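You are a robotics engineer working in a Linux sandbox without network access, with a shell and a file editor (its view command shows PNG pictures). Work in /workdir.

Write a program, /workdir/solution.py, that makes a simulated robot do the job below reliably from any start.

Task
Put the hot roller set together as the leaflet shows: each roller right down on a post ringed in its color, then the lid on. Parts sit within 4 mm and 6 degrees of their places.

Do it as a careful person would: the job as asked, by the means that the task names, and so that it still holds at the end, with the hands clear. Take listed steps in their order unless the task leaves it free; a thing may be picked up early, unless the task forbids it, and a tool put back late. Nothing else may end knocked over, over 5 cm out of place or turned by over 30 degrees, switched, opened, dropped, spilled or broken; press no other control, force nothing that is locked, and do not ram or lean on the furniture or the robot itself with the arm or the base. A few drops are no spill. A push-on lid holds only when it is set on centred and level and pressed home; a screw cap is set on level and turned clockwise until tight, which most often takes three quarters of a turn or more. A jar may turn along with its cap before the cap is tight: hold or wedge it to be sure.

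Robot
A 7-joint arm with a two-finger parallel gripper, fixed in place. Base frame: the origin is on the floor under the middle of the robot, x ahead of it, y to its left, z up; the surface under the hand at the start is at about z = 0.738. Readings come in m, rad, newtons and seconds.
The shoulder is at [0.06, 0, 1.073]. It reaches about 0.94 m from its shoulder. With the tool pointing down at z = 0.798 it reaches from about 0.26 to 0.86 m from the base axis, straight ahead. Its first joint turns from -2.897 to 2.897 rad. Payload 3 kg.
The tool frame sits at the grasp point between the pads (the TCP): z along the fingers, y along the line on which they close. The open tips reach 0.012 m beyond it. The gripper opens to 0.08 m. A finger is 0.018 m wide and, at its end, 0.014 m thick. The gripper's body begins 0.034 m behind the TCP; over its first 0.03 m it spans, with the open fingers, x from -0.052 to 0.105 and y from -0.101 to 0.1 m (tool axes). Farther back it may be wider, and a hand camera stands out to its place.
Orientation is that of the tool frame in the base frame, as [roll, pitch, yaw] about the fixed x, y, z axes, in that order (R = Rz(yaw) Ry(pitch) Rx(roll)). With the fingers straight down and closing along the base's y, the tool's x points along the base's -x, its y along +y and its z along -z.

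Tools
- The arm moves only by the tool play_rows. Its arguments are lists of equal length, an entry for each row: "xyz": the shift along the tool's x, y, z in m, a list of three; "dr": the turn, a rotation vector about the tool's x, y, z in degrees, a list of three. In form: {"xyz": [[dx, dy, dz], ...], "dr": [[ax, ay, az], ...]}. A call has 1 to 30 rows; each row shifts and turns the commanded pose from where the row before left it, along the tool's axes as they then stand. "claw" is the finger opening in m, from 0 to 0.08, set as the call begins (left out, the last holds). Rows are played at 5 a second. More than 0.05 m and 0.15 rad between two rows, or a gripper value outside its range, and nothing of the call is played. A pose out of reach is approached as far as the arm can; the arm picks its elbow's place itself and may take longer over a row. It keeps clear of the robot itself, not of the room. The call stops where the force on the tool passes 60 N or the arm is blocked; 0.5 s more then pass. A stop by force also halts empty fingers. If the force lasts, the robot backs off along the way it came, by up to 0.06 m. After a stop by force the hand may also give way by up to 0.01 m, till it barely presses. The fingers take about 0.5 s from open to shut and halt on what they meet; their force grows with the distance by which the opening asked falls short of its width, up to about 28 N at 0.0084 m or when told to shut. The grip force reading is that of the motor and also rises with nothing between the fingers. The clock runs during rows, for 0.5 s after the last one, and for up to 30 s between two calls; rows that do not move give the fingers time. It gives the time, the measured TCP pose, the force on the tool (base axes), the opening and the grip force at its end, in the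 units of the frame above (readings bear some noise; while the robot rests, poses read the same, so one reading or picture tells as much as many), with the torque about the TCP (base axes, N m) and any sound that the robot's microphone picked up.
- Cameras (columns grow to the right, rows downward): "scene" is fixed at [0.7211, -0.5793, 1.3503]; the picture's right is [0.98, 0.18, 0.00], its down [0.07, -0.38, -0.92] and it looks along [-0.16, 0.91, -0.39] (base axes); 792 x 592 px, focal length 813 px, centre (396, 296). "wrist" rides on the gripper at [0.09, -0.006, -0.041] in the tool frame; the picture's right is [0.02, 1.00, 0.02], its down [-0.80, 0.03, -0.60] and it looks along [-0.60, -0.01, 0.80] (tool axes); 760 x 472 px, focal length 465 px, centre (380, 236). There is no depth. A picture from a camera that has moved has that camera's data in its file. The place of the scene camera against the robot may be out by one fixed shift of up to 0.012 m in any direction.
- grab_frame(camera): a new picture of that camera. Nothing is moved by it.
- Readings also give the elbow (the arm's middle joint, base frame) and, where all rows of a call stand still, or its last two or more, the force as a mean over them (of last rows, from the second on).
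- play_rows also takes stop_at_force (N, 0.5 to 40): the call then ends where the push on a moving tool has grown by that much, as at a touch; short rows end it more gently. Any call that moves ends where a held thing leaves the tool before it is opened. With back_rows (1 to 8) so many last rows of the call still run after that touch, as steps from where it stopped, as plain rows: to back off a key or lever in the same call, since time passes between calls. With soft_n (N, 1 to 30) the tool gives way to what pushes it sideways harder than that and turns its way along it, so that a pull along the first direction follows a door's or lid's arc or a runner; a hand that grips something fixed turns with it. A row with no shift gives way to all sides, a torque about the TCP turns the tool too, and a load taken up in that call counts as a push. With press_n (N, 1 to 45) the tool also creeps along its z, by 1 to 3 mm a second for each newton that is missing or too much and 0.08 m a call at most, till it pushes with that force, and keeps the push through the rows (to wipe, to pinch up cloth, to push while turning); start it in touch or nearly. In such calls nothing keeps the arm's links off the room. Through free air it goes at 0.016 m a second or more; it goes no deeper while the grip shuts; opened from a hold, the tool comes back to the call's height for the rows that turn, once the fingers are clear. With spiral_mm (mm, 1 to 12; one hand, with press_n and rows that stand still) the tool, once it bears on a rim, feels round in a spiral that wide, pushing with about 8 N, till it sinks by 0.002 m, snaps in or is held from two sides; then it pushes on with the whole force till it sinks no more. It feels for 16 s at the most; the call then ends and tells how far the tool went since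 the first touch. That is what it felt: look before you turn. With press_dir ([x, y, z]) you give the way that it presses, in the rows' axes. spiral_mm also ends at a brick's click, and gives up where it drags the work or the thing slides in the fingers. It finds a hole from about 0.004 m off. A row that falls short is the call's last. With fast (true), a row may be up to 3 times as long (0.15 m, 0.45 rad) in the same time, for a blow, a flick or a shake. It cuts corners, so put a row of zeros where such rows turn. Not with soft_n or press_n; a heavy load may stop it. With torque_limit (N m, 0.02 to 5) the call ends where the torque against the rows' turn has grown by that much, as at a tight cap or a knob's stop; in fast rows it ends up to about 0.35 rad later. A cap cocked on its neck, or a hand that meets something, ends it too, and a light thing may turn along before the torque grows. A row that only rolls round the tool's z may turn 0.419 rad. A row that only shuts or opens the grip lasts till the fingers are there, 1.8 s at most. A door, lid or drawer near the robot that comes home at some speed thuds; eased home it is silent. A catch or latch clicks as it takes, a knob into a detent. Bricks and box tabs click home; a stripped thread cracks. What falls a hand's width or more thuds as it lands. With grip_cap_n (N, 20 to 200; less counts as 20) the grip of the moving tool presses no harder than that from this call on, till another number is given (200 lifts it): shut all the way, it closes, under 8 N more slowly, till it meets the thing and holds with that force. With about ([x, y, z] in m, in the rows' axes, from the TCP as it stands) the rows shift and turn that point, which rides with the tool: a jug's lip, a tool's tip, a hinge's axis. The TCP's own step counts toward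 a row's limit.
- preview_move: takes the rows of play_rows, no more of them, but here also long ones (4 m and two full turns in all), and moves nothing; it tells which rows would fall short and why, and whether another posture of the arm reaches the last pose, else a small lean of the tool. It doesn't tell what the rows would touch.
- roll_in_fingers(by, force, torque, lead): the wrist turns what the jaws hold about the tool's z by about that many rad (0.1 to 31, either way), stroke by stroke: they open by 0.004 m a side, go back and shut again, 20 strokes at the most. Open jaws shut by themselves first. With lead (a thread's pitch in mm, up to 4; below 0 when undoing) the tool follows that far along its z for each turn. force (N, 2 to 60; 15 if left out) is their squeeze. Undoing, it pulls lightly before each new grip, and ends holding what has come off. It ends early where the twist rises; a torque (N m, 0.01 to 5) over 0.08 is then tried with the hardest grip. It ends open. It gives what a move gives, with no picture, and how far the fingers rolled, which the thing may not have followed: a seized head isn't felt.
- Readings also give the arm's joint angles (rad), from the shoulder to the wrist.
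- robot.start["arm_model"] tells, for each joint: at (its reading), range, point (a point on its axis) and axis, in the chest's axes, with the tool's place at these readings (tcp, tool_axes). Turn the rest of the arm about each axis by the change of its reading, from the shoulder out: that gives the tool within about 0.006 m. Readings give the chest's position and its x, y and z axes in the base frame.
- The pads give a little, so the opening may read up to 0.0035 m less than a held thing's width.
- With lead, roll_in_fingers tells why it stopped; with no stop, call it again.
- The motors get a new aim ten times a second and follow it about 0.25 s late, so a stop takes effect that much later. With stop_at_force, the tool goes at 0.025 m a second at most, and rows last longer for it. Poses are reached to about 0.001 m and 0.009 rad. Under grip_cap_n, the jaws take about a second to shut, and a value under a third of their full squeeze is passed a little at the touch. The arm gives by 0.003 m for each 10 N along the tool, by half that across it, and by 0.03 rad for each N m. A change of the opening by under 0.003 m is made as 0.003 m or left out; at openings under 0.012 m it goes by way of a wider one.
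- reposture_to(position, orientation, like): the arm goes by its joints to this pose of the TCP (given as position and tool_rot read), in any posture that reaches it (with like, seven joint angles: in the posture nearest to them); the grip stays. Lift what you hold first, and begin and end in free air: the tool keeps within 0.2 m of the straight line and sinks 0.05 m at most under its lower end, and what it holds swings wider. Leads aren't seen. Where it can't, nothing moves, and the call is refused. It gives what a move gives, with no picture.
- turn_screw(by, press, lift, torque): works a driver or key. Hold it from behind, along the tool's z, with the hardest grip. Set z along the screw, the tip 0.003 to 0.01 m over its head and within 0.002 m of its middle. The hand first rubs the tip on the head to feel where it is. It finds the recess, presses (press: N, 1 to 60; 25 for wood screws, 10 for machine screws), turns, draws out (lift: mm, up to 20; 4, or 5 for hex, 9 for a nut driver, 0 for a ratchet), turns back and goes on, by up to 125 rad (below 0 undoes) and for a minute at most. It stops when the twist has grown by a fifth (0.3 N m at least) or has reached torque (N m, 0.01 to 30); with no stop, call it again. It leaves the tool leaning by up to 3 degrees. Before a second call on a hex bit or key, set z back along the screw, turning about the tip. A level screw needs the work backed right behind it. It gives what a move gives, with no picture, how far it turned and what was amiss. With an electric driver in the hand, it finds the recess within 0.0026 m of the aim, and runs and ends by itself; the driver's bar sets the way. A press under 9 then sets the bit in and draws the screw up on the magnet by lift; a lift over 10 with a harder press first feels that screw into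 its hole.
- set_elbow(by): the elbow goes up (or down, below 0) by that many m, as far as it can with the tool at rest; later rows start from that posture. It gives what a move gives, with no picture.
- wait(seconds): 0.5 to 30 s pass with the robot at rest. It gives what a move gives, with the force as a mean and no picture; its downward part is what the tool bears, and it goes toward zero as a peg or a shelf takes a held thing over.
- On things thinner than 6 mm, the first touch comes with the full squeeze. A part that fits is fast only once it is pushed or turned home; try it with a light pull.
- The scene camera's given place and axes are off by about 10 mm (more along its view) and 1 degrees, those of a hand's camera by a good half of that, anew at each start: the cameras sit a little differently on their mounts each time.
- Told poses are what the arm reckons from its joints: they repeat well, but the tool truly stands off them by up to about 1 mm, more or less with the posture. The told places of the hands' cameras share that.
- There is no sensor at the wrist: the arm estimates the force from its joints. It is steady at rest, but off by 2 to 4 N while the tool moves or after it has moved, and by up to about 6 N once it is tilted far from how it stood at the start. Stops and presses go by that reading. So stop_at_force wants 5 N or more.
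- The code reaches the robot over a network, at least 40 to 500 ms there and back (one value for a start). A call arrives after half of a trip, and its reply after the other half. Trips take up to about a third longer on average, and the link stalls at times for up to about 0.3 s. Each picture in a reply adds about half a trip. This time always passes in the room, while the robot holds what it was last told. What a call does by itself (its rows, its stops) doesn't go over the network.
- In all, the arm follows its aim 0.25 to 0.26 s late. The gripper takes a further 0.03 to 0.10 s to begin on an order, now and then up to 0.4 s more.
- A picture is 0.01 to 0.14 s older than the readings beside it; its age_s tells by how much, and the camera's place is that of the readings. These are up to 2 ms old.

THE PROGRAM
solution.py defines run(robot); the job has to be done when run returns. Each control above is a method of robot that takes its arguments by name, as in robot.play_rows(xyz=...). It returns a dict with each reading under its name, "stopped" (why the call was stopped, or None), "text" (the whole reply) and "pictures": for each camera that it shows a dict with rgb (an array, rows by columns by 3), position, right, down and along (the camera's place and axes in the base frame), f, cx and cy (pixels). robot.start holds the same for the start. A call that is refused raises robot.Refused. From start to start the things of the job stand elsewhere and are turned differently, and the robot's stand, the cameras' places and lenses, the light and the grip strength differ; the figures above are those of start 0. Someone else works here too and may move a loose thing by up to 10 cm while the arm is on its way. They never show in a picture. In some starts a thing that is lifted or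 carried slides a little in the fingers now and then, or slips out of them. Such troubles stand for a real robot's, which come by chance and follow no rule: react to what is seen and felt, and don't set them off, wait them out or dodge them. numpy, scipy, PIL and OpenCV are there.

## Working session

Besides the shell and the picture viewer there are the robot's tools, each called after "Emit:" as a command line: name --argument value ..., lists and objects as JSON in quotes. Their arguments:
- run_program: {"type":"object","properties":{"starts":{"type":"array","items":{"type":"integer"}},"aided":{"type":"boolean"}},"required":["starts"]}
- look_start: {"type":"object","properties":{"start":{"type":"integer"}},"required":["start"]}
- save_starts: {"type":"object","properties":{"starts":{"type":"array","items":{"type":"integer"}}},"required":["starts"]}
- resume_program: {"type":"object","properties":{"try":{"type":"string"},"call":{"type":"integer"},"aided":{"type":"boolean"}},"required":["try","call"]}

Start 0 reads:
time: 0.0
position: [0.3791, 0.2442, 1.0369]
tool_rot: [-3.142, 0.002, -3.14]
contact_force: [0.0, 0.0, 0.0]
ft_torque: [0.0, 0.0, 0.0]
width: 0.0799
gripper_force: 0.0
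joint angles: [0.742, -0.405, -0.086, 2.585, -0.042, 0.962, 0.686]
elbow: [0.0291, -0.0381, 1.3961]
chest position: [0.0001, -0.0, 1.073]
chest axes: [[1.0, -0.0002, 0.0], [0.0002, 1.0, 0.0], [0.0, 0.0, 1.0]]
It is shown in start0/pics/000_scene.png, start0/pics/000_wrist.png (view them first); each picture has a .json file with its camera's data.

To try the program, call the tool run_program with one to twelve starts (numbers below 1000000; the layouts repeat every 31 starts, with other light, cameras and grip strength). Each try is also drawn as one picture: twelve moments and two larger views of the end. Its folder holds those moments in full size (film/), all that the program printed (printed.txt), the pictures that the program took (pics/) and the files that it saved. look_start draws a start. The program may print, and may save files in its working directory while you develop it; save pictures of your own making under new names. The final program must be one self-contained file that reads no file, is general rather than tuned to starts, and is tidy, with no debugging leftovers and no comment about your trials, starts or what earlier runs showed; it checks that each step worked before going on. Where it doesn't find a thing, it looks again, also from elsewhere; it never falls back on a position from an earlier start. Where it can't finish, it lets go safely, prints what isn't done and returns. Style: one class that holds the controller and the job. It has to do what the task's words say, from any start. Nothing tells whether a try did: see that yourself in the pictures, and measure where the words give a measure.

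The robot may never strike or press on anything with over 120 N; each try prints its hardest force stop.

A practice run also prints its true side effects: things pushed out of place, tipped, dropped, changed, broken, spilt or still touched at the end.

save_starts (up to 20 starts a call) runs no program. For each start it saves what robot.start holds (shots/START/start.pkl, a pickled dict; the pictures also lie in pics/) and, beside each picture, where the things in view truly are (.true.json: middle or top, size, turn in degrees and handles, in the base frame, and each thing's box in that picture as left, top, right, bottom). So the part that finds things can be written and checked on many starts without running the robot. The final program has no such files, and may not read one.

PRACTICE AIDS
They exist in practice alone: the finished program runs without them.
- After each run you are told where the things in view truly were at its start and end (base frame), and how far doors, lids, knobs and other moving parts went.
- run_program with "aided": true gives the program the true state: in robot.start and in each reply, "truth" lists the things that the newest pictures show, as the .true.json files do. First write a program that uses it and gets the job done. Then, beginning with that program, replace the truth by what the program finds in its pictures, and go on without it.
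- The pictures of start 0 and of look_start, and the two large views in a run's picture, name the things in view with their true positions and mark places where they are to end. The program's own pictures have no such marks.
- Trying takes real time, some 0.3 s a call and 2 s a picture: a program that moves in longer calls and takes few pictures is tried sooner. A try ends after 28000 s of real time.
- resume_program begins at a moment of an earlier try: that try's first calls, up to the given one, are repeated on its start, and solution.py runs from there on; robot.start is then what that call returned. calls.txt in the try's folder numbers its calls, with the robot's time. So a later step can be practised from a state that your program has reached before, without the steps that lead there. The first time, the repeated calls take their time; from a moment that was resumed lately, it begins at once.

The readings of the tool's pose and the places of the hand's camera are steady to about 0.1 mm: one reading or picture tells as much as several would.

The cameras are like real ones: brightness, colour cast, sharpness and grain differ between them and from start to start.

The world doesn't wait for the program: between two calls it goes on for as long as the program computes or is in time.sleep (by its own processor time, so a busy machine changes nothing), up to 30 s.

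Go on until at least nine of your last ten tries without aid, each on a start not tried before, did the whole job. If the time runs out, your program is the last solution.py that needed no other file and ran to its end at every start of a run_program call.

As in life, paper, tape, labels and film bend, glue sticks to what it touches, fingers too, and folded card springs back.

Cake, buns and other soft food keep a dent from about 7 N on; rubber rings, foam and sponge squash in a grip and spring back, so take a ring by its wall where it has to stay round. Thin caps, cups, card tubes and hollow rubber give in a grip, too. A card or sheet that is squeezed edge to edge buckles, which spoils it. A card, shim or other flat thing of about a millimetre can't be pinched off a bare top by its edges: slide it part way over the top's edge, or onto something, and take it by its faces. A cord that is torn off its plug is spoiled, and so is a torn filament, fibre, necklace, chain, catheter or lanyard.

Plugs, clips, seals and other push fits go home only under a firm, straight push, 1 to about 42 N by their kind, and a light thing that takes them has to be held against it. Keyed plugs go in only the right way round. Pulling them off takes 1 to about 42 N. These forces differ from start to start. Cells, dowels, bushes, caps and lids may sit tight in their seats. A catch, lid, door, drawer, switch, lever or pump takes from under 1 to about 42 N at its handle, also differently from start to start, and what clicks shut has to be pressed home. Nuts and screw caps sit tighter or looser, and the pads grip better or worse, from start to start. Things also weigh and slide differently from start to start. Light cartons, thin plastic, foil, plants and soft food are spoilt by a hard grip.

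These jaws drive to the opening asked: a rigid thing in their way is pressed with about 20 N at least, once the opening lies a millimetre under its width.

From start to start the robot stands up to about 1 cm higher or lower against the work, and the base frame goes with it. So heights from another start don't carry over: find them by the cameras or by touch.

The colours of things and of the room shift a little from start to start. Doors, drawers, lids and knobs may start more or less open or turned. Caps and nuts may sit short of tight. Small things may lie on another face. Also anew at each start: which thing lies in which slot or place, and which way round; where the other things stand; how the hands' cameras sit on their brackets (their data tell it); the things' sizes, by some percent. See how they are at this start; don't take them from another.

```bash
cd /workdir; ls -laR . | head -50; cat start0/pics/*.json
```

```text
.:
total 16
drwxr-xr-x  4 agent agent 4096 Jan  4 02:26 .
drwxr-xr-x 22 root  root  4096 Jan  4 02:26 ..
drwxr-xr-x  2 agent agent 4096 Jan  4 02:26 pics
drwxr-xr-x  3 agent agent 4096 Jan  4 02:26 start0

./pics:
total 8
drwxr-xr-x 2 agent agent 4096 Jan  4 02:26 .
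drwxr-xr-x 4 agent agent 4096 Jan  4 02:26 ..

./start0:
total 12
drwxr-xr-x 3 agent agent 4096 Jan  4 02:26 .
drwxr-xr-x 4 agent agent 4096 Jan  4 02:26 ..
drwxr-xr-x 2 agent agent 4096 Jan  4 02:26 pics

./start0/pics:
total 1200
drwxr-xr-x 2 agent agent   4096 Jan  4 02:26 .
drwxr-xr-x 3 agent agent   4096 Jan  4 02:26 ..
-rw-r--r-- 1 agent agent    198 Jan  1  1970 000_scene.json
-rw-r--r-- 1 agent agent 682467 Jan  1  1970 000_scene.png
-rw-r--r-- 1 agent agent    198 Jan  1  1970 000_wrist.json
-rw-r--r-- 1 agent agent 527123 Jan  1  1970 000_wrist.png
{"position": [0.7211, -0.5793, 1.3503], "right": [0.9838, 0.1791, 0.0], "down": [0.0699, -0.3839, -0.9207], "along": [-0.1649, 0.9059, -0.3902], "f": 813.3, "cx": 396.0, "cy": 296.0, "age_s": 0.038}{"position": [0.29, 0.2385, 1.0778], "right": [-0.0226, 0.9995, -0.0242], "down": [0.7991, 0.0326, 0.6003], "along": [0.6008, -0.0058, -0.7994], "f": 464.8, "cx": 380.0, "cy": 236.0, "age_s": 0.039}
```

View /workdir/start0/pics/000_scene.png

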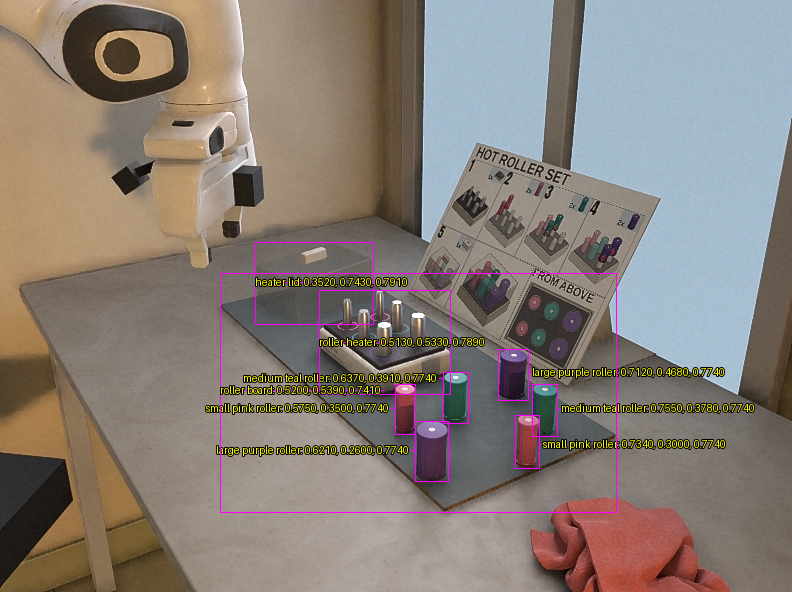

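View /workdir/start0/pics/000_wrist.png

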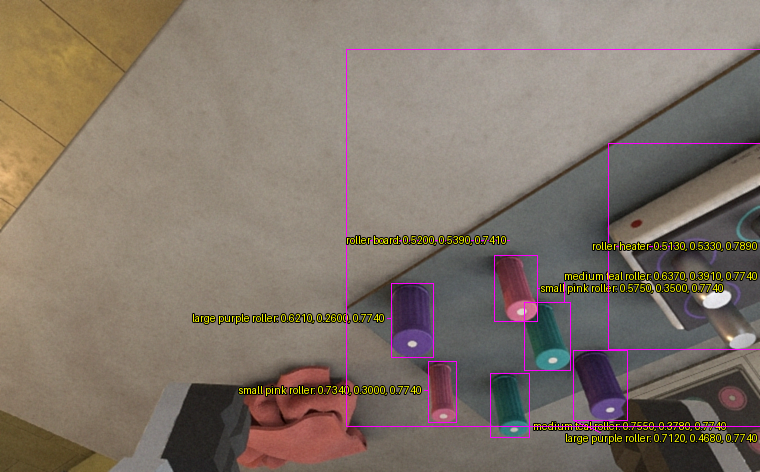

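Emit:
save_starts --starts '[0,1,2,3,4,5,6,7,8,9,10,11,12,13,14,15]'

```text
shots/0: start.pkl, pics/000_scene.true.json, pics/000_wrist.true.json
shots/1: start.pkl, pics/000_scene.true.json, pics/000_wrist.true.json
shots/2: start.pkl, pics/000_scene.true.json, pics/000_wrist.true.json
shots/3: start.pkl, pics/000_scene.true.json, pics/000_wrist.true.json
shots/4: start.pkl, pics/000_scene.true.json, pics/000_wrist.true.json
shots/5: start.pkl, pics/000_scene.true.json, pics/000_wrist.true.json
shots/6: start.pkl, pics/000_scene.true.json, pics/000_wrist.true.json
shots/7: start.pkl, pics/000_scene.true.json, pics/000_wrist.true.json
shots/8: start.pkl, pics/000_scene.true.json, pics/000_wrist.true.json
shots/9: start.pkl, pics/000_scene.true.json, pics/000_wrist.true.json
shots/10: start.pkl, pics/000_scene.true.json, pics/000_wrist.true.json
shots/11: start.pkl, pics/000_scene.true.json, pics/000_wrist.true.json
shots/12: start.pkl, pics/000_scene.true.json, pics/000_wrist.true.json
shots/13: start.pkl, pics/000_scene.true.json, pics/000_wrist.true.json
shots/14: start.pkl, pics/000_scene.true.json, pics/000_wrist.true.json
shots/15: start.pkl, pics/000_scene.true.json, pics/000_wrist.true.json
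```

```bash
cd /workdir; ls -R shots/0; cat shots/0/pics/*scene.true.json; nproc; free -g; python -c "
import pickle,cv2,scipy,numpy;print(cv2.__version__,scipy.__version__,numpy.__version__)
d=pickle.load(open('shots/0/start.pkl','rb'))
for k,v in d.items():
    if k!='pictures': print(k,v)
"; pip list 2>/dev/null
```

```text
shots/0:
pics
start.pkl

shots/0/pics:
000_scene.json
000_scene.png
000_scene.true.json
000_wrist.json
000_wrist.png
000_wrist.true.json
{"time_s": 0.0, "things": [{"name": "small pink roller", "centre": [0.575, 0.35, 0.774], "size": [0.026, 0.026, 0.061], "yaw": 100.0, "tilt": 0, "foot_top_z": [0.744, 0.805], "box": [395, 384, 415, 434]}, {"name": "small pink roller", "centre": [0.734, 0.3, 0.774], "size": [0.026, 0.026, 0.061], "yaw": 140.0, "tilt": 0, "foot_top_z": [0.744, 0.805], "box": [515, 415, 539, 468]}, {"name": "medium teal roller", "centre": [0.755, 0.378, 0.774], "size": [0.031, 0.031, 0.061], "yaw": -129.0, "tilt": 0, "foot_top_z": [0.744, 0.805], "box": [532, 384, 557, 436]}, {"name": "medium teal roller", "centre": [0.637, 0.391, 0.774], "size": [0.031, 0.031, 0.061], "yaw": 152.0, "tilt": 0, "foot_top_z": [0.744, 0.805], "box": [443, 372, 468, 423]}, {"name": "large purple roller", "centre": [0.621, 0.26, 0.774], "size": [0.038, 0.038, 0.061], "yaw": -164.0, "tilt": 0, "foot_top_z": [0.744, 0.805], "box": [415, 421, 448, 481]}, {"name": "large purple roller", "centre": [0.712, 0.468, 0.774], "size": [0.038, 0.038, 0.061], "yaw": -56.0, "tilt": 0, "foot_top_z": [0.744, 0.805], "box": [498, 349, 528, 400]}, {"name": "heater lid", "centre": [0.352, 0.743, 0.791], "size": [0.173, 0.126, 0.095], "yaw": -128.0, "tilt": 0, "foot_top_z": [0.744, 0.839], "box": [255, 242, 373, 324]}, {"name": "roller heater", "centre": [0.513, 0.533, 0.789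], "size": [0.177, 0.13, 0.09], "yaw": -48.0, "tilt": 0, "foot_top_z": [0.744, 0.834], "box": [319, 290, 450, 394]}, {"name": "roller board", "centre": [0.52, 0.539, 0.741], "size": [0.679, 0.28, 0.006], "yaw": -48.0, "tilt": 0, "foot_top_z": [0.738, 0.744], "box": [220, 273, 616, 512]}]}2
               total        used        free      shared  buff/cache   available
Mem:               3           0           3           0           0           3
Swap:              0           0           0
4.12.0 1.16.1 2.3.5
stopped None
text time: 0.0
position: [0.3791, 0.2442, 1.0369]
tool_rot: [-3.142, 0.002, -3.14]
contact_force: [0.0, 0.0, 0.0]
ft_torque: [0.0, 0.0, 0.0]
width: 0.0799
gripper_force: 0.0
joint angles: [0.742, -0.405, -0.086, 2.585, -0.042, 0.962, 0.686]
elbow: [0.0291, -0.0381, 1.3961]
chest position: [0.0001, -0.0, 1.073]
chest axes: [[1.0, -0.0002, 0.0], [0.0002, 1.0, 0.0], [0.0, 0.0, 1.0]]
time 0.0
position [0.3791, 0.2442, 1.0369]
tool_rot [-3.142, 0.002, -3.14]
contact_force [0.0, 0.0, 0.0]
ft_torque [0.0, 0.0, 0.0]
width 0.0799
gripper_force 0.0
joint angles [0.742, -0.405, -0.086, 2.585, -0.042, 0.962, 0.686]
elbow [0.0291, -0.0381, 1.3961]
chest position [0.0001, -0.0, 1.073]
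chest axes [[1.0, -0.0002, 0.0], [0.0002, 1.0, 0.0], [0.0, 0.0, 1.0]]
arm_model {'at': [0.74194, -0.40561, -0.08622, 2.58466, -0.04206, 0.9608, 0.68522], 'range': [[-2.86234, 2.86234], [-1.72788, 1.72788], [-2.86234, 2.86234], [0.10472, 3.03687], [-2.86234, 2.86234], [-0.57596, 3.12414], [-3.64774, 2.07694]], 'point': [[0.06, 0.0, 0.0], [0.06, 0.0, 0.0], [-0.0319, -0.0843, 0.2904], [0.0286, -0.0385, 0.3228], [0.3108, 0.1884, 0.1707], [0.3108, 0.1884, 0.1707], [0.379, 0.2442, 0.0638]], 'axis': [[0.0, 0.0, 1.0], [-0.6757, 0.7371, 0.0], [-0.2909, -0.2667, 0.9188], [-0.6148, 0.7879, 0.034], [0.6344, 0.5198, -0.5721], [-0.634, 0.7733, -0.0005], [0.001, 0.0001, -1.0]], 'slides': [False, False, False, False, False, False, False], 'tcp': [0.3791, 0.2442, -0.0362], 'tool_axes': [[-1.0, -0.0014, -0.001], [-0.0014, 1.0, 0.0001], [0.001, 0.0001, -1.0]]}
```

```bash
cd /workdir; cat > /tmp/a.py <<'E'
import pickle,cv2,json,numpy as np
for s in range(16):
    d=pickle.load(open(f'shots/{s}/start.pkl','rb'))
    print(s,d['position'],d['tool_rot'],d['joint angles'], d['pictures']['scene']['position'],d['pictures']['scene']['rgb'].shape,d['pictures']['wrist']['rgb'].shape,d['pictures']['wrist']['f'])
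    for t in json.load(open(f'shots/{s}/pics/000_scene.true.json'))['things']:
        print('   ',{k:v for k,v in t.items() if k!='box'}.values(), round(np.hypot(*t['centre'][:2]),3))
for g in range(4):
    ims=[]
    for s in range(g*4,g*4+4):
        d=pickle.load(open(f'shots/{s}/start.pkl','rb'))
        ims.append(cv2.resize(d['pictures']['scene']['rgb'],(792,592)))
    cv2.imwrite(f'/tmp/sc{g}.png',np.vstack([np.hstack(ims[:2]),np.hstack(ims[2:])])[:,:,::-1])
E
python /tmp/a.py | sed 's/dict_values//'
```

```text
0 [0.3791, 0.2442, 1.0369] [-3.142, 0.002, -3.14] [0.742, -0.405, -0.086, 2.585, -0.042, 0.962, 0.686] [ 0.7211 -0.5793  1.3503] (592, 792, 3) (472, 760, 3) 464.8
    (['small pink roller', [0.575, 0.35, 0.774], [0.026, 0.026, 0.061], 100.0, 0, [0.744, 0.805]]) 0.673
    (['small pink roller', [0.734, 0.3, 0.774], [0.026, 0.026, 0.061], 140.0, 0, [0.744, 0.805]]) 0.793
    (['medium teal roller', [0.755, 0.378, 0.774], [0.031, 0.031, 0.061], -129.0, 0, [0.744, 0.805]]) 0.844
    (['medium teal roller', [0.637, 0.391, 0.774], [0.031, 0.031, 0.061], 152.0, 0, [0.744, 0.805]]) 0.747
    (['large purple roller', [0.621, 0.26, 0.774], [0.038, 0.038, 0.061], -164.0, 0, [0.744, 0.805]]) 0.673
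    (['large purple roller', [0.712, 0.468, 0.774], [0.038, 0.038, 0.061], -56.0, 0, [0.744, 0.805]]) 0.852
    (['heater lid', [0.352, 0.743, 0.791], [0.173, 0.126, 0.095], -128.0, 0, [0.744, 0.839]]) 0.822
    (['roller heater', [0.513, 0.533, 0.789], [0.177, 0.13, 0.09], -48.0, 0, [0.744, 0.834]]) 0.74
    (['roller board', [0.52, 0.539, 0.741], [0.679, 0.28, 0.006], -48.0, 0, [0.738, 0.744]]) 0.749
1 [0.2473, 0.354, 1.0418] [-3.14, -0.002, -3.14] [1.065, -0.414, 0.019, 2.578, 0.01, 0.979, 1.075] [ 0.6942 -0.3292  1.093 ] (592, 792, 3) (472, 760, 3) 458.6
    (['small pink roller', [0.558, 0.359, 0.779], [0.025, 0.025, 0.06], 38.0, 0, [0.749, 0.809]]) 0.664
    (['small pink roller', [0.697, 0.324, 0.779], [0.025, 0.025, 0.06], -178.0, 0, [0.749, 0.809]]) 0.769
    (['medium teal roller', [0.791, 0.341, 0.779], [0.031, 0.031, 0.06], -110.0, 0, [0.749, 0.809]]) 0.861
    (['medium teal roller', [0.615, 0.447, 0.779], [0.031, 0.031, 0.06], -70.0, 0, [0.749, 0.809]]) 0.76
    (['large purple roller', [0.634, 0.268, 0.779], [0.038, 0.038, 0.06], 97.0, 0, [0.749, 0.809]]) 0.688
    (['large purple roller', [0.668, 0.469, 0.779], [0.038, 0.038, 0.06], -167.0, 0, [0.749, 0.809]]) 0.816
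    (['heater lid', [0.32, 0.671, 0.796], [0.172, 0.124, 0.094], 32.0, 0, [0.749, 0.843]]) 0.743
    (['roller heater', [0.493, 0.509, 0.793], [0.175, 0.128, 0.09], -46.0, 0, [0.749, 0.838]]) 0.709
    (['roller board', [0.5, 0.515, 0.746], [0.659, 0.281, 0.006], -46.0, 0, [0.743, 0.749]]) 0.718
2 [0.4662, -0.0129, 1.0479] [-3.142, 0.003, -3.14] [0.0, -0.405, -0.031, 2.555, -0.014, 0.99, -0.023] [ 0.9582 -0.1858  1.283 ] (592, 792, 3) (472, 760, 3) 459.0
    (['small pink roller', [0.534, 0.394, 0.78], [0.026, 0.026, 0.062], -160.0, 0, [0.749, 0.811]]) 0.664
    (['small pink roller', [0.72, 0.381, 0.78], [0.026, 0.026, 0.062], 93.0, 0, [0.749, 0.811]]) 0.815
    (['medium teal roller', [0.795, 0.43, 0.78], [0.032, 0.032, 0.062], 63.0, 0, [0.749, 0.811]]) 0.904
    (['medium teal roller', [0.638, 0.422, 0.78], [0.032, 0.032, 0.062], -122.0, 0, [0.749, 0.811]]) 0.765
    (['large purple roller', [0.663, 0.289, 0.78], [0.039, 0.039, 0.062], 41.0, 0, [0.749, 0.811]]) 0.723
    (['large purple roller', [0.684, 0.514, 0.78], [0.039, 0.039, 0.062], 171.0, 0, [0.749, 0.811]]) 0.856
    (['heater lid', [0.285, 0.681, 0.797], [0.177, 0.128, 0.097], -157.0, 0, [0.749, 0.846]]) 0.738
3 [0.0845, 0.3745, 1.0097] [3.141, -0.002, 3.138] [1.285, -0.463, 0.223, 2.698, 0.127, 0.899, 1.408] [ 0.9442 -0.0776  1.075 ] (592, 792, 3) (472, 760, 3) 384.2
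    (['small pink roller', [0.482, 0.392, 0.768], [0.026, 0.026, 0.062], 20.0, 0, [0.737, 0.799]]) 0.621
    (['small pink roller', [0.633, 0.392, 0.768], [0.026, 0.026, 0.062], -37.0, 0, [0.737, 0.799]]) 0.745
    (['medium teal roller', [0.699, 0.412, 0.768], [0.032, 0.032, 0.062], -16.0, 0, [0.737, 0.799]]) 0.811
    (['medium teal roller', [0.559, 0.437, 0.768], [0.032, 0.032, 0.062], 176.0, 0, [0.737, 0.799]]) 0.71
    (['large purple roller', [0.606, 0.332, 0.768], [0.039, 0.039, 0.062], -112.0, 0, [0.737, 0.799]]) 0.691
    (['large purple roller', [0.64, 0.478, 0.768], [0.039, 0.039, 0.062], -96.0, 0, [0.737, 0.799]]) 0.799
    (['heater lid', [0.263, 0.752, 0.786], [0.176, 0.128, 0.097], 38.0, 0, [0.737, 0.834]]) 0.797
4 [0.3624, 0.3224, 1.0653] [3.141, 0.0, 3.142] [0.817, -0.309, 0.0, 2.421, 0.0, 1.03, 0.817] [ 0.0296 -0.3988  1.2673] (592, 792, 3) (472, 760, 3) 455.7
    (['small pink roller', [0.558, 0.068, 0.776], [0.027, 0.027, 0.064], -140.0, 0, [0.744, 0.808]]) 0.562
    (['small pink roller', [0.663, -0.088, 0.776], [0.027, 0.027, 0.064], 133.0, 0, [0.744, 0.808]]) 0.669
    (['medium teal roller', [0.769, -0.128, 0.776], [0.033, 0.033, 0.064], 119.0, 0, [0.744, 0.808]]) 0.78
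    (['medium teal roller', [0.656, 0.036, 0.776], [0.033, 0.033, 0.064], 179.0, 0, [0.744, 0.808]]) 0.657
    (['large purple roller', [0.609, -0.09, 0.776], [0.04, 0.04, 0.064], -22.0, 0, [0.744, 0.808]]) 0.616
    (['large purple roller', [0.74, -0.012, 0.776], [0.04, 0.04, 0.064], 1.0, 0, [0.744, 0.808]]) 0.74
    (['heater lid', [0.581, 0.467, 0.794], [0.182, 0.132, 0.1], 37.0, 0, [0.744, 0.843]]) 0.745
    (['roller heater', [0.65, 0.182, 0.791], [0.186, 0.136, 0.095], -86.0, 0, [0.744, 0.838]]) 0.675
5 [0.3667, 0.3178, 1.1025] [3.14, 0.0, -3.14] [0.801, -0.344, 0.002, 2.354, 0.002, 1.131, 0.801] [ 0.3655 -0.3816  1.0963] (592, 792, 3) (472, 760, 3) 467.2
    (['small pink roller', [0.498, 0.327, 0.786], [0.026, 0.026, 0.062], 135.0, 0, [0.755, 0.817]]) 0.596
    (['small pink roller', [0.661, 0.259, 0.786], [0.026, 0.026, 0.062], -178.0, 0, [0.755, 0.817]]) 0.71
    (['medium teal roller', [0.759, 0.346, 0.786], [0.032, 0.032, 0.062], -171.0, 0, [0.755, 0.817]]) 0.834
    (['medium teal roller', [0.596, 0.367, 0.786], [0.032, 0.032, 0.062], -69.0, 0, [0.755, 0.817]]) 0.7
    (['large purple roller', [0.55, 0.23, 0.786], [0.039, 0.039, 0.062], -76.0, 0, [0.755, 0.817]]) 0.596
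    (['large purple roller', [0.678, 0.405, 0.786], [0.039, 0.039, 0.062], -57.0, 0, [0.755, 0.817]]) 0.79
    (['heater lid', [0.344, 0.704, 0.803], [0.177, 0.128, 0.097], -145.0, 0, [0.755, 0.852]]) 0.784
    (['roller heater', [0.485, 0.494, 0.801], [0.181, 0.132, 0.092], -52.0, 0, [0.755, 0.847]]) 0.692
    (['roller board', [0.493, 0.5, 0.752], [0.648, 0.283, 0.006], -52.0, 0, [0.749, 0.755]]) 0.702
6 [0.381, 0.0913, 1.1105] [3.141, 0.0, 3.141] [0.33, -0.712, -0.044, 2.618, -0.031, 1.236, 0.307] [ 0.3786 -0.6836  1.0819] (592, 792, 3) (472, 760, 3) 454.5
    (['small pink roller', [0.569, -0.053, 0.775], [0.026, 0.026, 0.063], 53.0, 0, [0.744, 0.806]]) 0.571
    (['small pink roller', [0.695, -0.155, 0.775], [0.026, 0.026, 0.063], -37.0, 0, [0.744, 0.806]]) 0.712
    (['medium teal roller', [0.787, -0.196, 0.775], [0.032, 0.032, 0.063], -47.0, 0, [0.744, 0.806]]) 0.811
    (['medium teal roller', [0.691, -0.074, 0.775], [0.032, 0.032, 0.063], -50.0, 0, [0.744, 0.806]]) 0.695
    (['large purple roller', [0.583, -0.175, 0.775], [0.039, 0.039, 0.063], -171.0, 0, [0.744, 0.806]]) 0.609
    (['large purple roller', [0.794, -0.068, 0.775], [0.039, 0.039, 0.063], -139.0, 0, [0.744, 0.806]]) 0.797
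    (['heater lid', [0.691, 0.423, 0.793], [0.178, 0.129, 0.098], -121.0, 0, [0.744, 0.842]]) 0.81
7 [0.0554, 0.4478, 1.1088] [3.141, 0.0, -3.142] [1.101, -0.365, 0.435, 2.321, 0.164, 1.159, 1.445] [ 0.747  -0.5325  1.1909] (592, 792, 3) (472, 760, 3) 455.2
    (['small pink roller', [0.467, 0.463, 0.78], [0.026, 0.026, 0.063], 3.0, 0, [0.749, 0.811]]) 0.658
    (['small pink roller', [0.66, 0.416, 0.78], [0.026, 0.026, 0.063], 8.0, 0, [0.749, 0.811]]) 0.78
    (['medium teal roller', [0.694, 0.47, 0.78], [0.032, 0.032, 0.063], -58.0, 0, [0.749, 0.811]]) 0.838
    (['medium teal roller', [0.543, 0.506, 0.78], [0.032, 0.032, 0.063], 59.0, 0, [0.749, 0.811]]) 0.742
    (['large purple roller', [0.602, 0.362, 0.78], [0.039, 0.039, 0.063], -115.0, 0, [0.749, 0.811]]) 0.702
    (['large purple roller', [0.603, 0.549, 0.78], [0.039, 0.039, 0.063], -102.0, 0, [0.749, 0.811]]) 0.815
    (['heater lid', [0.225, 0.845, 0.797], [0.178, 0.129, 0.098], 83.0, 0, [0.749, 0.846]]) 0.874
8 [0.4019, 0.2924, 1.114] [-3.141, 0.0, -3.142] [0.695, -0.326, 0.012, 2.307, 0.005, 1.159, 0.705] [ 0.7416 -0.1656  1.112 ] (592, 792, 3) (472, 760, 3) 443.1
    (['small pink roller', [0.446, 0.403, 0.785], [0.027, 0.027, 0.063], -84.0, 0, [0.754, 0.817]]) 0.601
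    (['small pink roller', [0.597, 0.359, 0.785], [0.027, 0.027, 0.063], -179.0, 0, [0.754, 0.817]]) 0.697
    (['medium teal roller', [0.646, 0.453, 0.785], [0.033, 0.033, 0.063], -12.0, 0, [0.754, 0.817]]) 0.789
    (['medium teal roller', [0.509, 0.468, 0.785], [0.033, 0.033, 0.063], -22.0, 0, [0.754, 0.817]]) 0.691
    (['large purple roller', [0.513, 0.297, 0.785], [0.04, 0.04, 0.063], 49.0, 0, [0.754, 0.817]]) 0.593
    (['large purple roller', [0.619, 0.494, 0.785], [0.04, 0.04, 0.063], 168.0, 0, [0.754, 0.817]]) 0.792
    (['heater lid', [0.203, 0.76, 0.803], [0.181, 0.131, 0.099], 134.0, 0, [0.754, 0.853]]) 0.787
    (['roller heater', [0.405, 0.582, 0.801], [0.185, 0.135, 0.094], -47.0, 0, [0.754, 0.848]]) 0.709
9 [0.4721, 0.1101, 1.0289] [-3.142, 0.0, -3.141] [0.257, -0.312, 0.005, 2.522, 0.002, 0.932, 0.26] [ 0.0019 -0.5619  1.1654] (592, 792, 3) (472, 760, 3) 411.4
    (['small pink roller', [0.553, -0.196, 0.777], [0.026, 0.026, 0.061], 18.0, 0, [0.747, 0.807]]) 0.587
    (['small pink roller', [0.639, -0.289, 0.777], [0.026, 0.026, 0.061], 86.0, 0, [0.747, 0.807]]) 0.701
    (['medium teal roller', [0.709, -0.328, 0.777], [0.031, 0.031, 0.061], 178.0, 0, [0.747, 0.807]]) 0.781
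    (['medium teal roller', [0.666, -0.152, 0.777], [0.031, 0.031, 0.061], -60.0, 0, [0.747, 0.807]]) 0.683
    (['large purple roller', [0.551, -0.274, 0.777], [0.038, 0.038, 0.061], 72.0, 0, [0.747, 0.807]]) 0.615
    (['large purple roller', [0.762, -0.188, 0.777], [0.038, 0.038, 0.061], 117.0, 0, [0.747, 0.807]]) 0.785
    (['heater lid', [0.635, 0.243, 0.794], [0.173, 0.125, 0.095], 87.0, 0, [0.747, 0.842]]) 0.68
    (['roller heater', [0.646, -0.015, 0.792], [0.176, 0.129, 0.09], -92.0, 0, [0.747, 0.837]]) 0.646
    (['roller board', [0.656, -0.015, 0.744], [0.68, 0.298, 0.006], -92.0, 0, [0.741, 0.747]]) 0.656
10 [0.4143, -0.1577, 1.0811] [3.141, 0.002, 3.142] [-0.394, -0.503, -0.023, 2.548, -0.012, 1.094, -0.408] [ 0.372  -0.638   1.1604] (592, 792, 3) (472, 760, 3) 480.6
    (['small pink roller', [0.57, -0.053, 0.769], [0.025, 0.025, 0.06], 86.0, 0, [0.739, 0.799]]) 0.572
    (['small pink roller', [0.669, -0.212, 0.769], [0.025, 0.025, 0.06], -64.0, 0, [0.739, 0.799]]) 0.702
    (['medium teal roller', [0.749, -0.161, 0.769], [0.031, 0.031, 0.06], -53.0, 0, [0.739, 0.799]]) 0.766
    (['medium teal roller', [0.665, -0.059, 0.769], [0.031, 0.031, 0.06], -109.0, 0, [0.739, 0.799]]) 0.668
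    (['large purple roller', [0.566, -0.18, 0.769], [0.037, 0.037, 0.06], 50.0, 0, [0.739, 0.799]]) 0.594
    (['large purple roller', [0.768, -0.07, 0.769], [0.037, 0.037, 0.06], -23.0, 0, [0.739, 0.799]]) 0.771
    (['heater lid', [0.72, 0.359, 0.786], [0.169, 0.123, 0.093], 155.0, 0, [0.739, 0.832]]) 0.805
11 [0.3719, 0.4184, 1.0776] [-3.141, 0.0, -3.141] [0.916, -0.08, 0.014, 2.147, 0.002, 1.075, 0.929] [ 0.6639 -0.3676  1.1566] (592, 792, 3) (472, 760, 3) 443.8
    (['small pink roller', [0.576, 0.271, 0.778], [0.027, 0.027, 0.064], 125.0, 0, [0.746, 0.81]]) 0.637
    (['small pink roller', [0.749, 0.246, 0.778], [0.027, 0.027, 0.064], -171.0, 0, [0.746, 0.81]]) 0.788
    (['medium teal roller', [0.792, 0.266, 0.778], [0.033, 0.033, 0.064], 17.0, 0, [0.746, 0.81]]) 0.835
    (['medium teal roller', [0.641, 0.346, 0.778], [0.033, 0.033, 0.064], 170.0, 0, [0.746, 0.81]]) 0.728
    (['large purple roller', [0.635, 0.194, 0.778], [0.04, 0.04, 0.064], 155.0, 0, [0.746, 0.81]]) 0.664
    (['large purple roller', [0.717, 0.352, 0.778], [0.04, 0.04, 0.064], 35.0, 0, [0.746, 0.81]]) 0.799
    (['heater lid', [0.39, 0.7, 0.796], [0.182, 0.132, 0.1], -15.0, 0, [0.746, 0.846]]) 0.801
    (['roller heater', [0.538, 0.455, 0.793], [0.186, 0.136, 0.095], -51.0, 0, [0.746, 0.841]]) 0.705
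    (['roller board', [0.546, 0.461, 0.743], [0.675, 0.289, 0.006], -51.0, 0, [0.74, 0.746]]) 0.715
12 [0.436, -0.0028, 1.1094] [-3.14, 0.0, -3.141] [-0.005, -0.562, -0.002, 2.519, -0.002, 1.185, -0.007] [-0.134  -0.7474  1.3875] (592, 792, 3) (472, 760, 3) 381.9
    (['small pink roller', [0.585, -0.119, 0.784], [0.026, 0.026, 0.062], 105.0, 0, [0.753, 0.815]]) 0.597
    (['small pink roller', [0.681, -0.224, 0.784], [0.026, 0.026, 0.062], 120.0, 0, [0.753, 0.815]]) 0.717
    (['medium teal roller', [0.786, -0.218, 0.784], [0.032, 0.032, 0.062], 139.0, 0, [0.753, 0.815]]) 0.816
    (['medium teal roller', [0.698, -0.091, 0.784], [0.032, 0.032, 0.062], -141.0, 0, [0.753, 0.815]]) 0.704
    (['large purple roller', [0.584, -0.22, 0.784], [0.039, 0.039, 0.062], -158.0, 0, [0.753, 0.815]]) 0.624
    (['large purple roller', [0.769, -0.14, 0.784], [0.039, 0.039, 0.062], -118.0, 0, [0.753, 0.815]]) 0.782
    (['heater lid', [0.691, 0.277, 0.802], [0.176, 0.128, 0.097], 178.0, 0, [0.753, 0.85]]) 0.744
    (['roller heater', [0.679, 0.054, 0.799], [0.18, 0.132, 0.092], -88.0, 0, [0.753, 0.845]]) 0.681
    (['roller board', [0.689, 0.054, 0.75], [0.681, 0.293, 0.006], -88.0, 0, [0.747, 0.753]]) 0.691
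13 [0.3691, -0.3447, 1.0315] [3.142, 0.0, -3.141] [-0.803, -0.204, -0.037, 2.409, -0.009, 0.939, -0.834] [ 0.433  -0.8028  1.2085] (592, 792, 3) (472, 760, 3) 410.6
    (['small pink roller', [0.551, -0.199, 0.774], [0.026, 0.026, 0.061], 165.0, 0, [0.743, 0.804]]) 0.586
    (['small pink roller', [0.644, -0.322, 0.774], [0.026, 0.026, 0.061], -124.0, 0, [0.743, 0.804]]) 0.72
    (['medium teal roller', [0.757, -0.335, 0.774], [0.031, 0.031, 0.061], -171.0, 0, [0.743, 0.804]]) 0.828
    (['medium teal roller', [0.678, -0.202, 0.774], [0.031, 0.031, 0.061], -162.0, 0, [0.743, 0.804]]) 0.707
    (['large purple roller', [0.591, -0.312, 0.774], [0.038, 0.038, 0.061], -115.0, 0, [0.743, 0.804]]) 0.668
    (['large purple roller', [0.769, -0.203, 0.774], [0.038, 0.038, 0.061], 7.0, 0, [0.743, 0.804]]) 0.795
    (['heater lid', [0.633, 0.205, 0.791], [0.173, 0.126, 0.095], -107.0, 0, [0.743, 0.839]]) 0.665
    (['coral towel', [0.612, -0.578, 0.759], [[0.51, -0.689, 0.745], [0.592, -0.708, 0.743], [0.718, -0.539, 0.754], [0.575, -0.464, 0.743]], 0.792, [[0.575, -0.464, 0.743], [0.533, -0.57, 0.744], [0.51, -0.689, 0.745], [0.606, -0.484, 0.78]], 0.29]) 0.842
14 [0.4563, -0.1452, 1.0744] [3.142, 0.0, -3.142] [-0.166, -0.389, -0.175, 2.463, -0.075, 1.063, -0.291] [ 0.3151 -0.7428  1.0713] (592, 792, 3) (472, 760, 3) 454.8
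    (['small pink roller', [0.572, -0.138, 0.778], [0.026, 0.026, 0.061], -52.0, 0, [0.748, 0.808]]) 0.588
    (['small pink roller', [0.676, -0.27, 0.778], [0.026, 0.026, 0.061], -113.0, 0, [0.748, 0.808]]) 0.728
    (['medium teal roller', [0.746, -0.282, 0.778], [0.031, 0.031, 0.061], 142.0, 0, [0.748, 0.808]]) 0.798
    (['medium teal roller', [0.675, -0.177, 0.778], [0.031, 0.031, 0.061], 11.0, 0, [0.748, 0.808]]) 0.698
    (['large purple roller', [0.588, -0.248, 0.778], [0.038, 0.038, 0.061], -98.0, 0, [0.748, 0.808]]) 0.638
    (['large purple roller', [0.775, -0.188, 0.778], [0.038, 0.038, 0.061], -27.0, 0, [0.748, 0.808]]) 0.797
    (['heater lid', [0.639, 0.245, 0.795], [0.173, 0.125, 0.095], -167.0, 0, [0.748, 0.842]]) 0.684
    (['roller heater', [0.672, 0.013, 0.793], [0.177, 0.129, 0.09], -91.0, 0, [0.748, 0.838]]) 0.672
    (['roller board', [0.682, 0.013, 0.745], [0.686, 0.296, 0.006], -91.0, 0, [0.742, 0.748]]) 0.682
15 [0.5054, -0.0274, 1.0106] [-3.141, 0.0, -3.141] [-0.031, -0.225, -0.03, 2.489, -0.009, 0.878, -0.056] [-0.1523 -0.8095  1.2622] (592, 792, 3) (472, 760, 3) 451.7
    (['small pink roller', [0.598, -0.096, 0.782], [0.026, 0.026, 0.063], 47.0, 0, [0.751, 0.814]]) 0.606
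    (['small pink roller', [0.671, -0.278, 0.782], [0.026, 0.026, 0.063], 52.0, 0, [0.751, 0.814]]) 0.726
    (['medium teal roller', [0.741, -0.264, 0.782], [0.032, 0.032, 0.063], -179.0, 0, [0.751, 0.814]]) 0.787
    (['medium teal roller', [0.668, -0.154, 0.782], [0.032, 0.032, 0.063], -91.0, 0, [0.751, 0.814]]) 0.686
    (['large purple roller', [0.592, -0.255, 0.782], [0.039, 0.039, 0.063], 154.0, 0, [0.751, 0.814]]) 0.645
    (['large purple roller', [0.762, -0.156, 0.782], [0.039, 0.039, 0.063], 100.0, 0, [0.751, 0.814]]) 0.778
    (['heater lid', [0.641, 0.295, 0.8], [0.179, 0.129, 0.098], 48.0, 0, [0.751, 0.849]]) 0.706
    (['roller heater', [0.666, 0.034, 0.797], [0.182, 0.133, 0.093], -87.0, 0, [0.751, 0.844]]) 0.667
    (['roller board', [0.675, 0.034, 0.748], [0.693, 0.277, 0.006], -87.0, 0, [0.745, 0.751]]) 0.676
```

View /tmp/sc0.png

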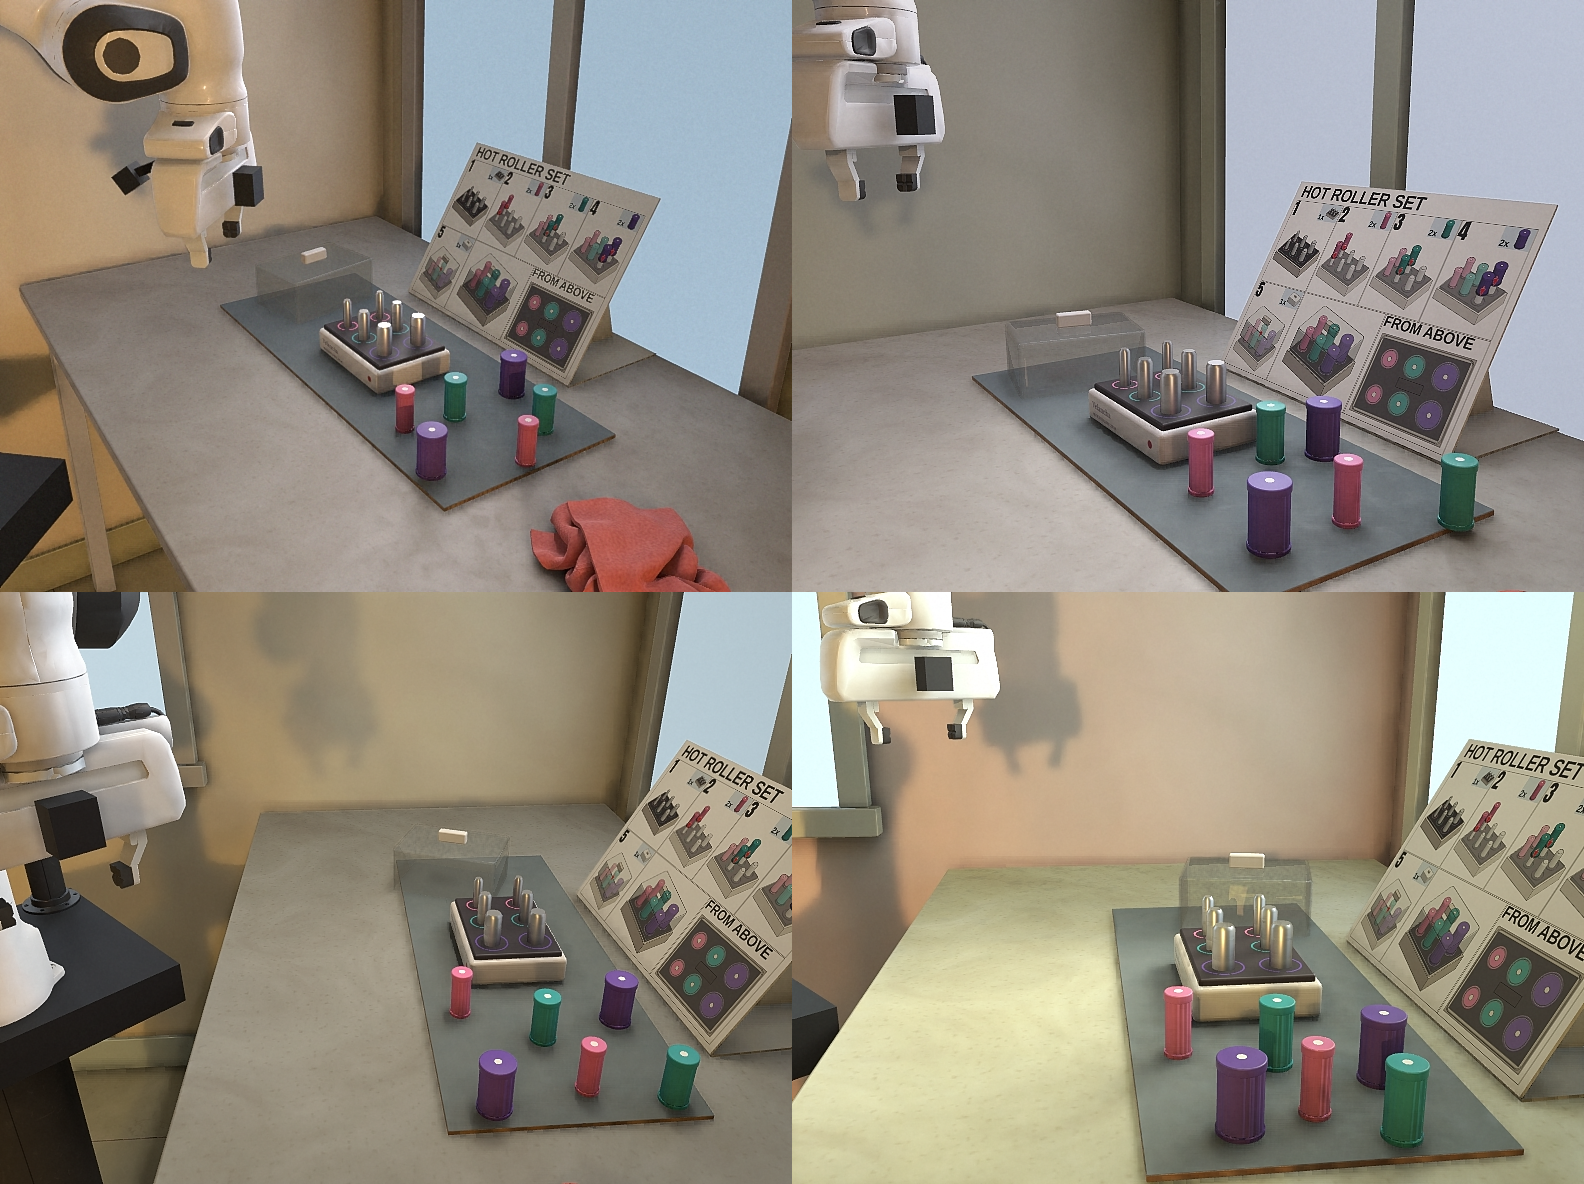

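View /tmp/sc1.png

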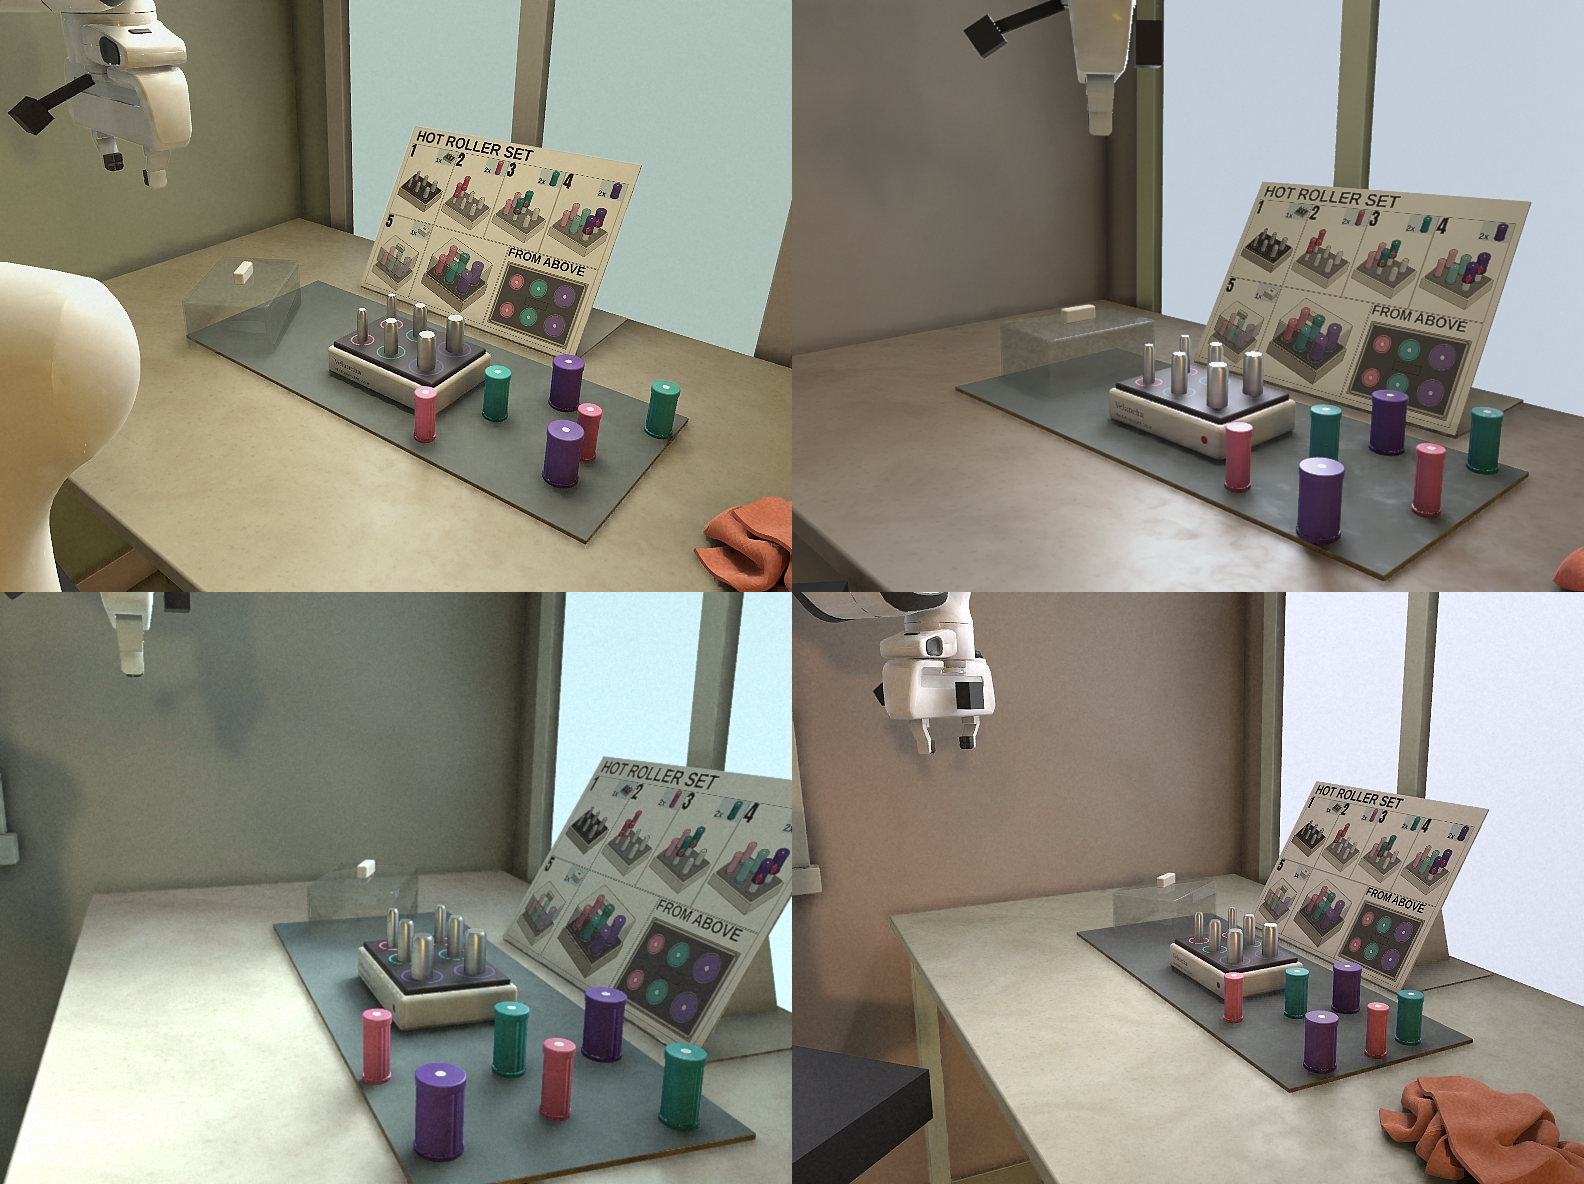

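View /tmp/sc3.png

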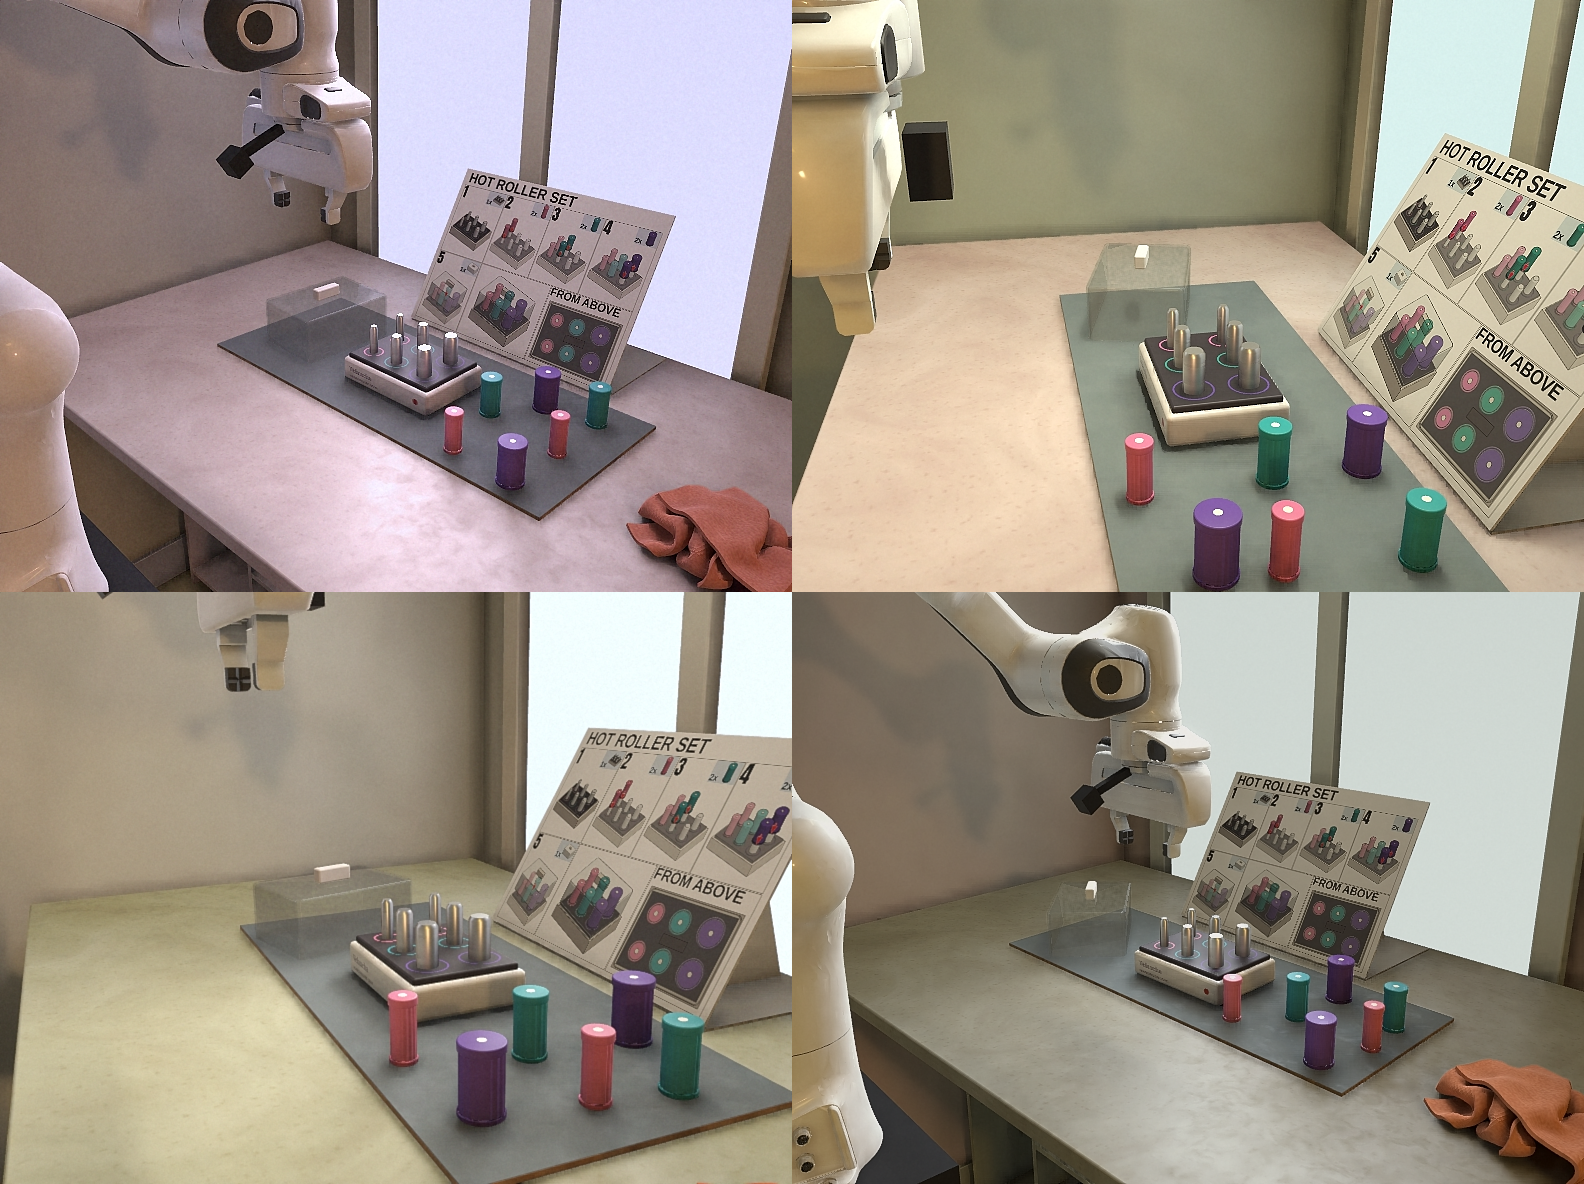

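```bash
cd /workdir; python -c "
import pickle,cv2
d=pickle.load(open('shots/1/start.pkl','rb'))
im=d['pictures']['scene']['rgb'][170:480,200:780,::-1]
cv2.imwrite('/tmp/z.png',cv2.resize(im,None,fx=2.7,fy=2.7,interpolation=cv2.INTER_CUBIC))
print(d['pictures']['scene'].keys())
"
```

```text
dict_keys(['position', 'right', 'down', 'along', 'f', 'cx', 'cy', 'age_s', 'rgb'])
```

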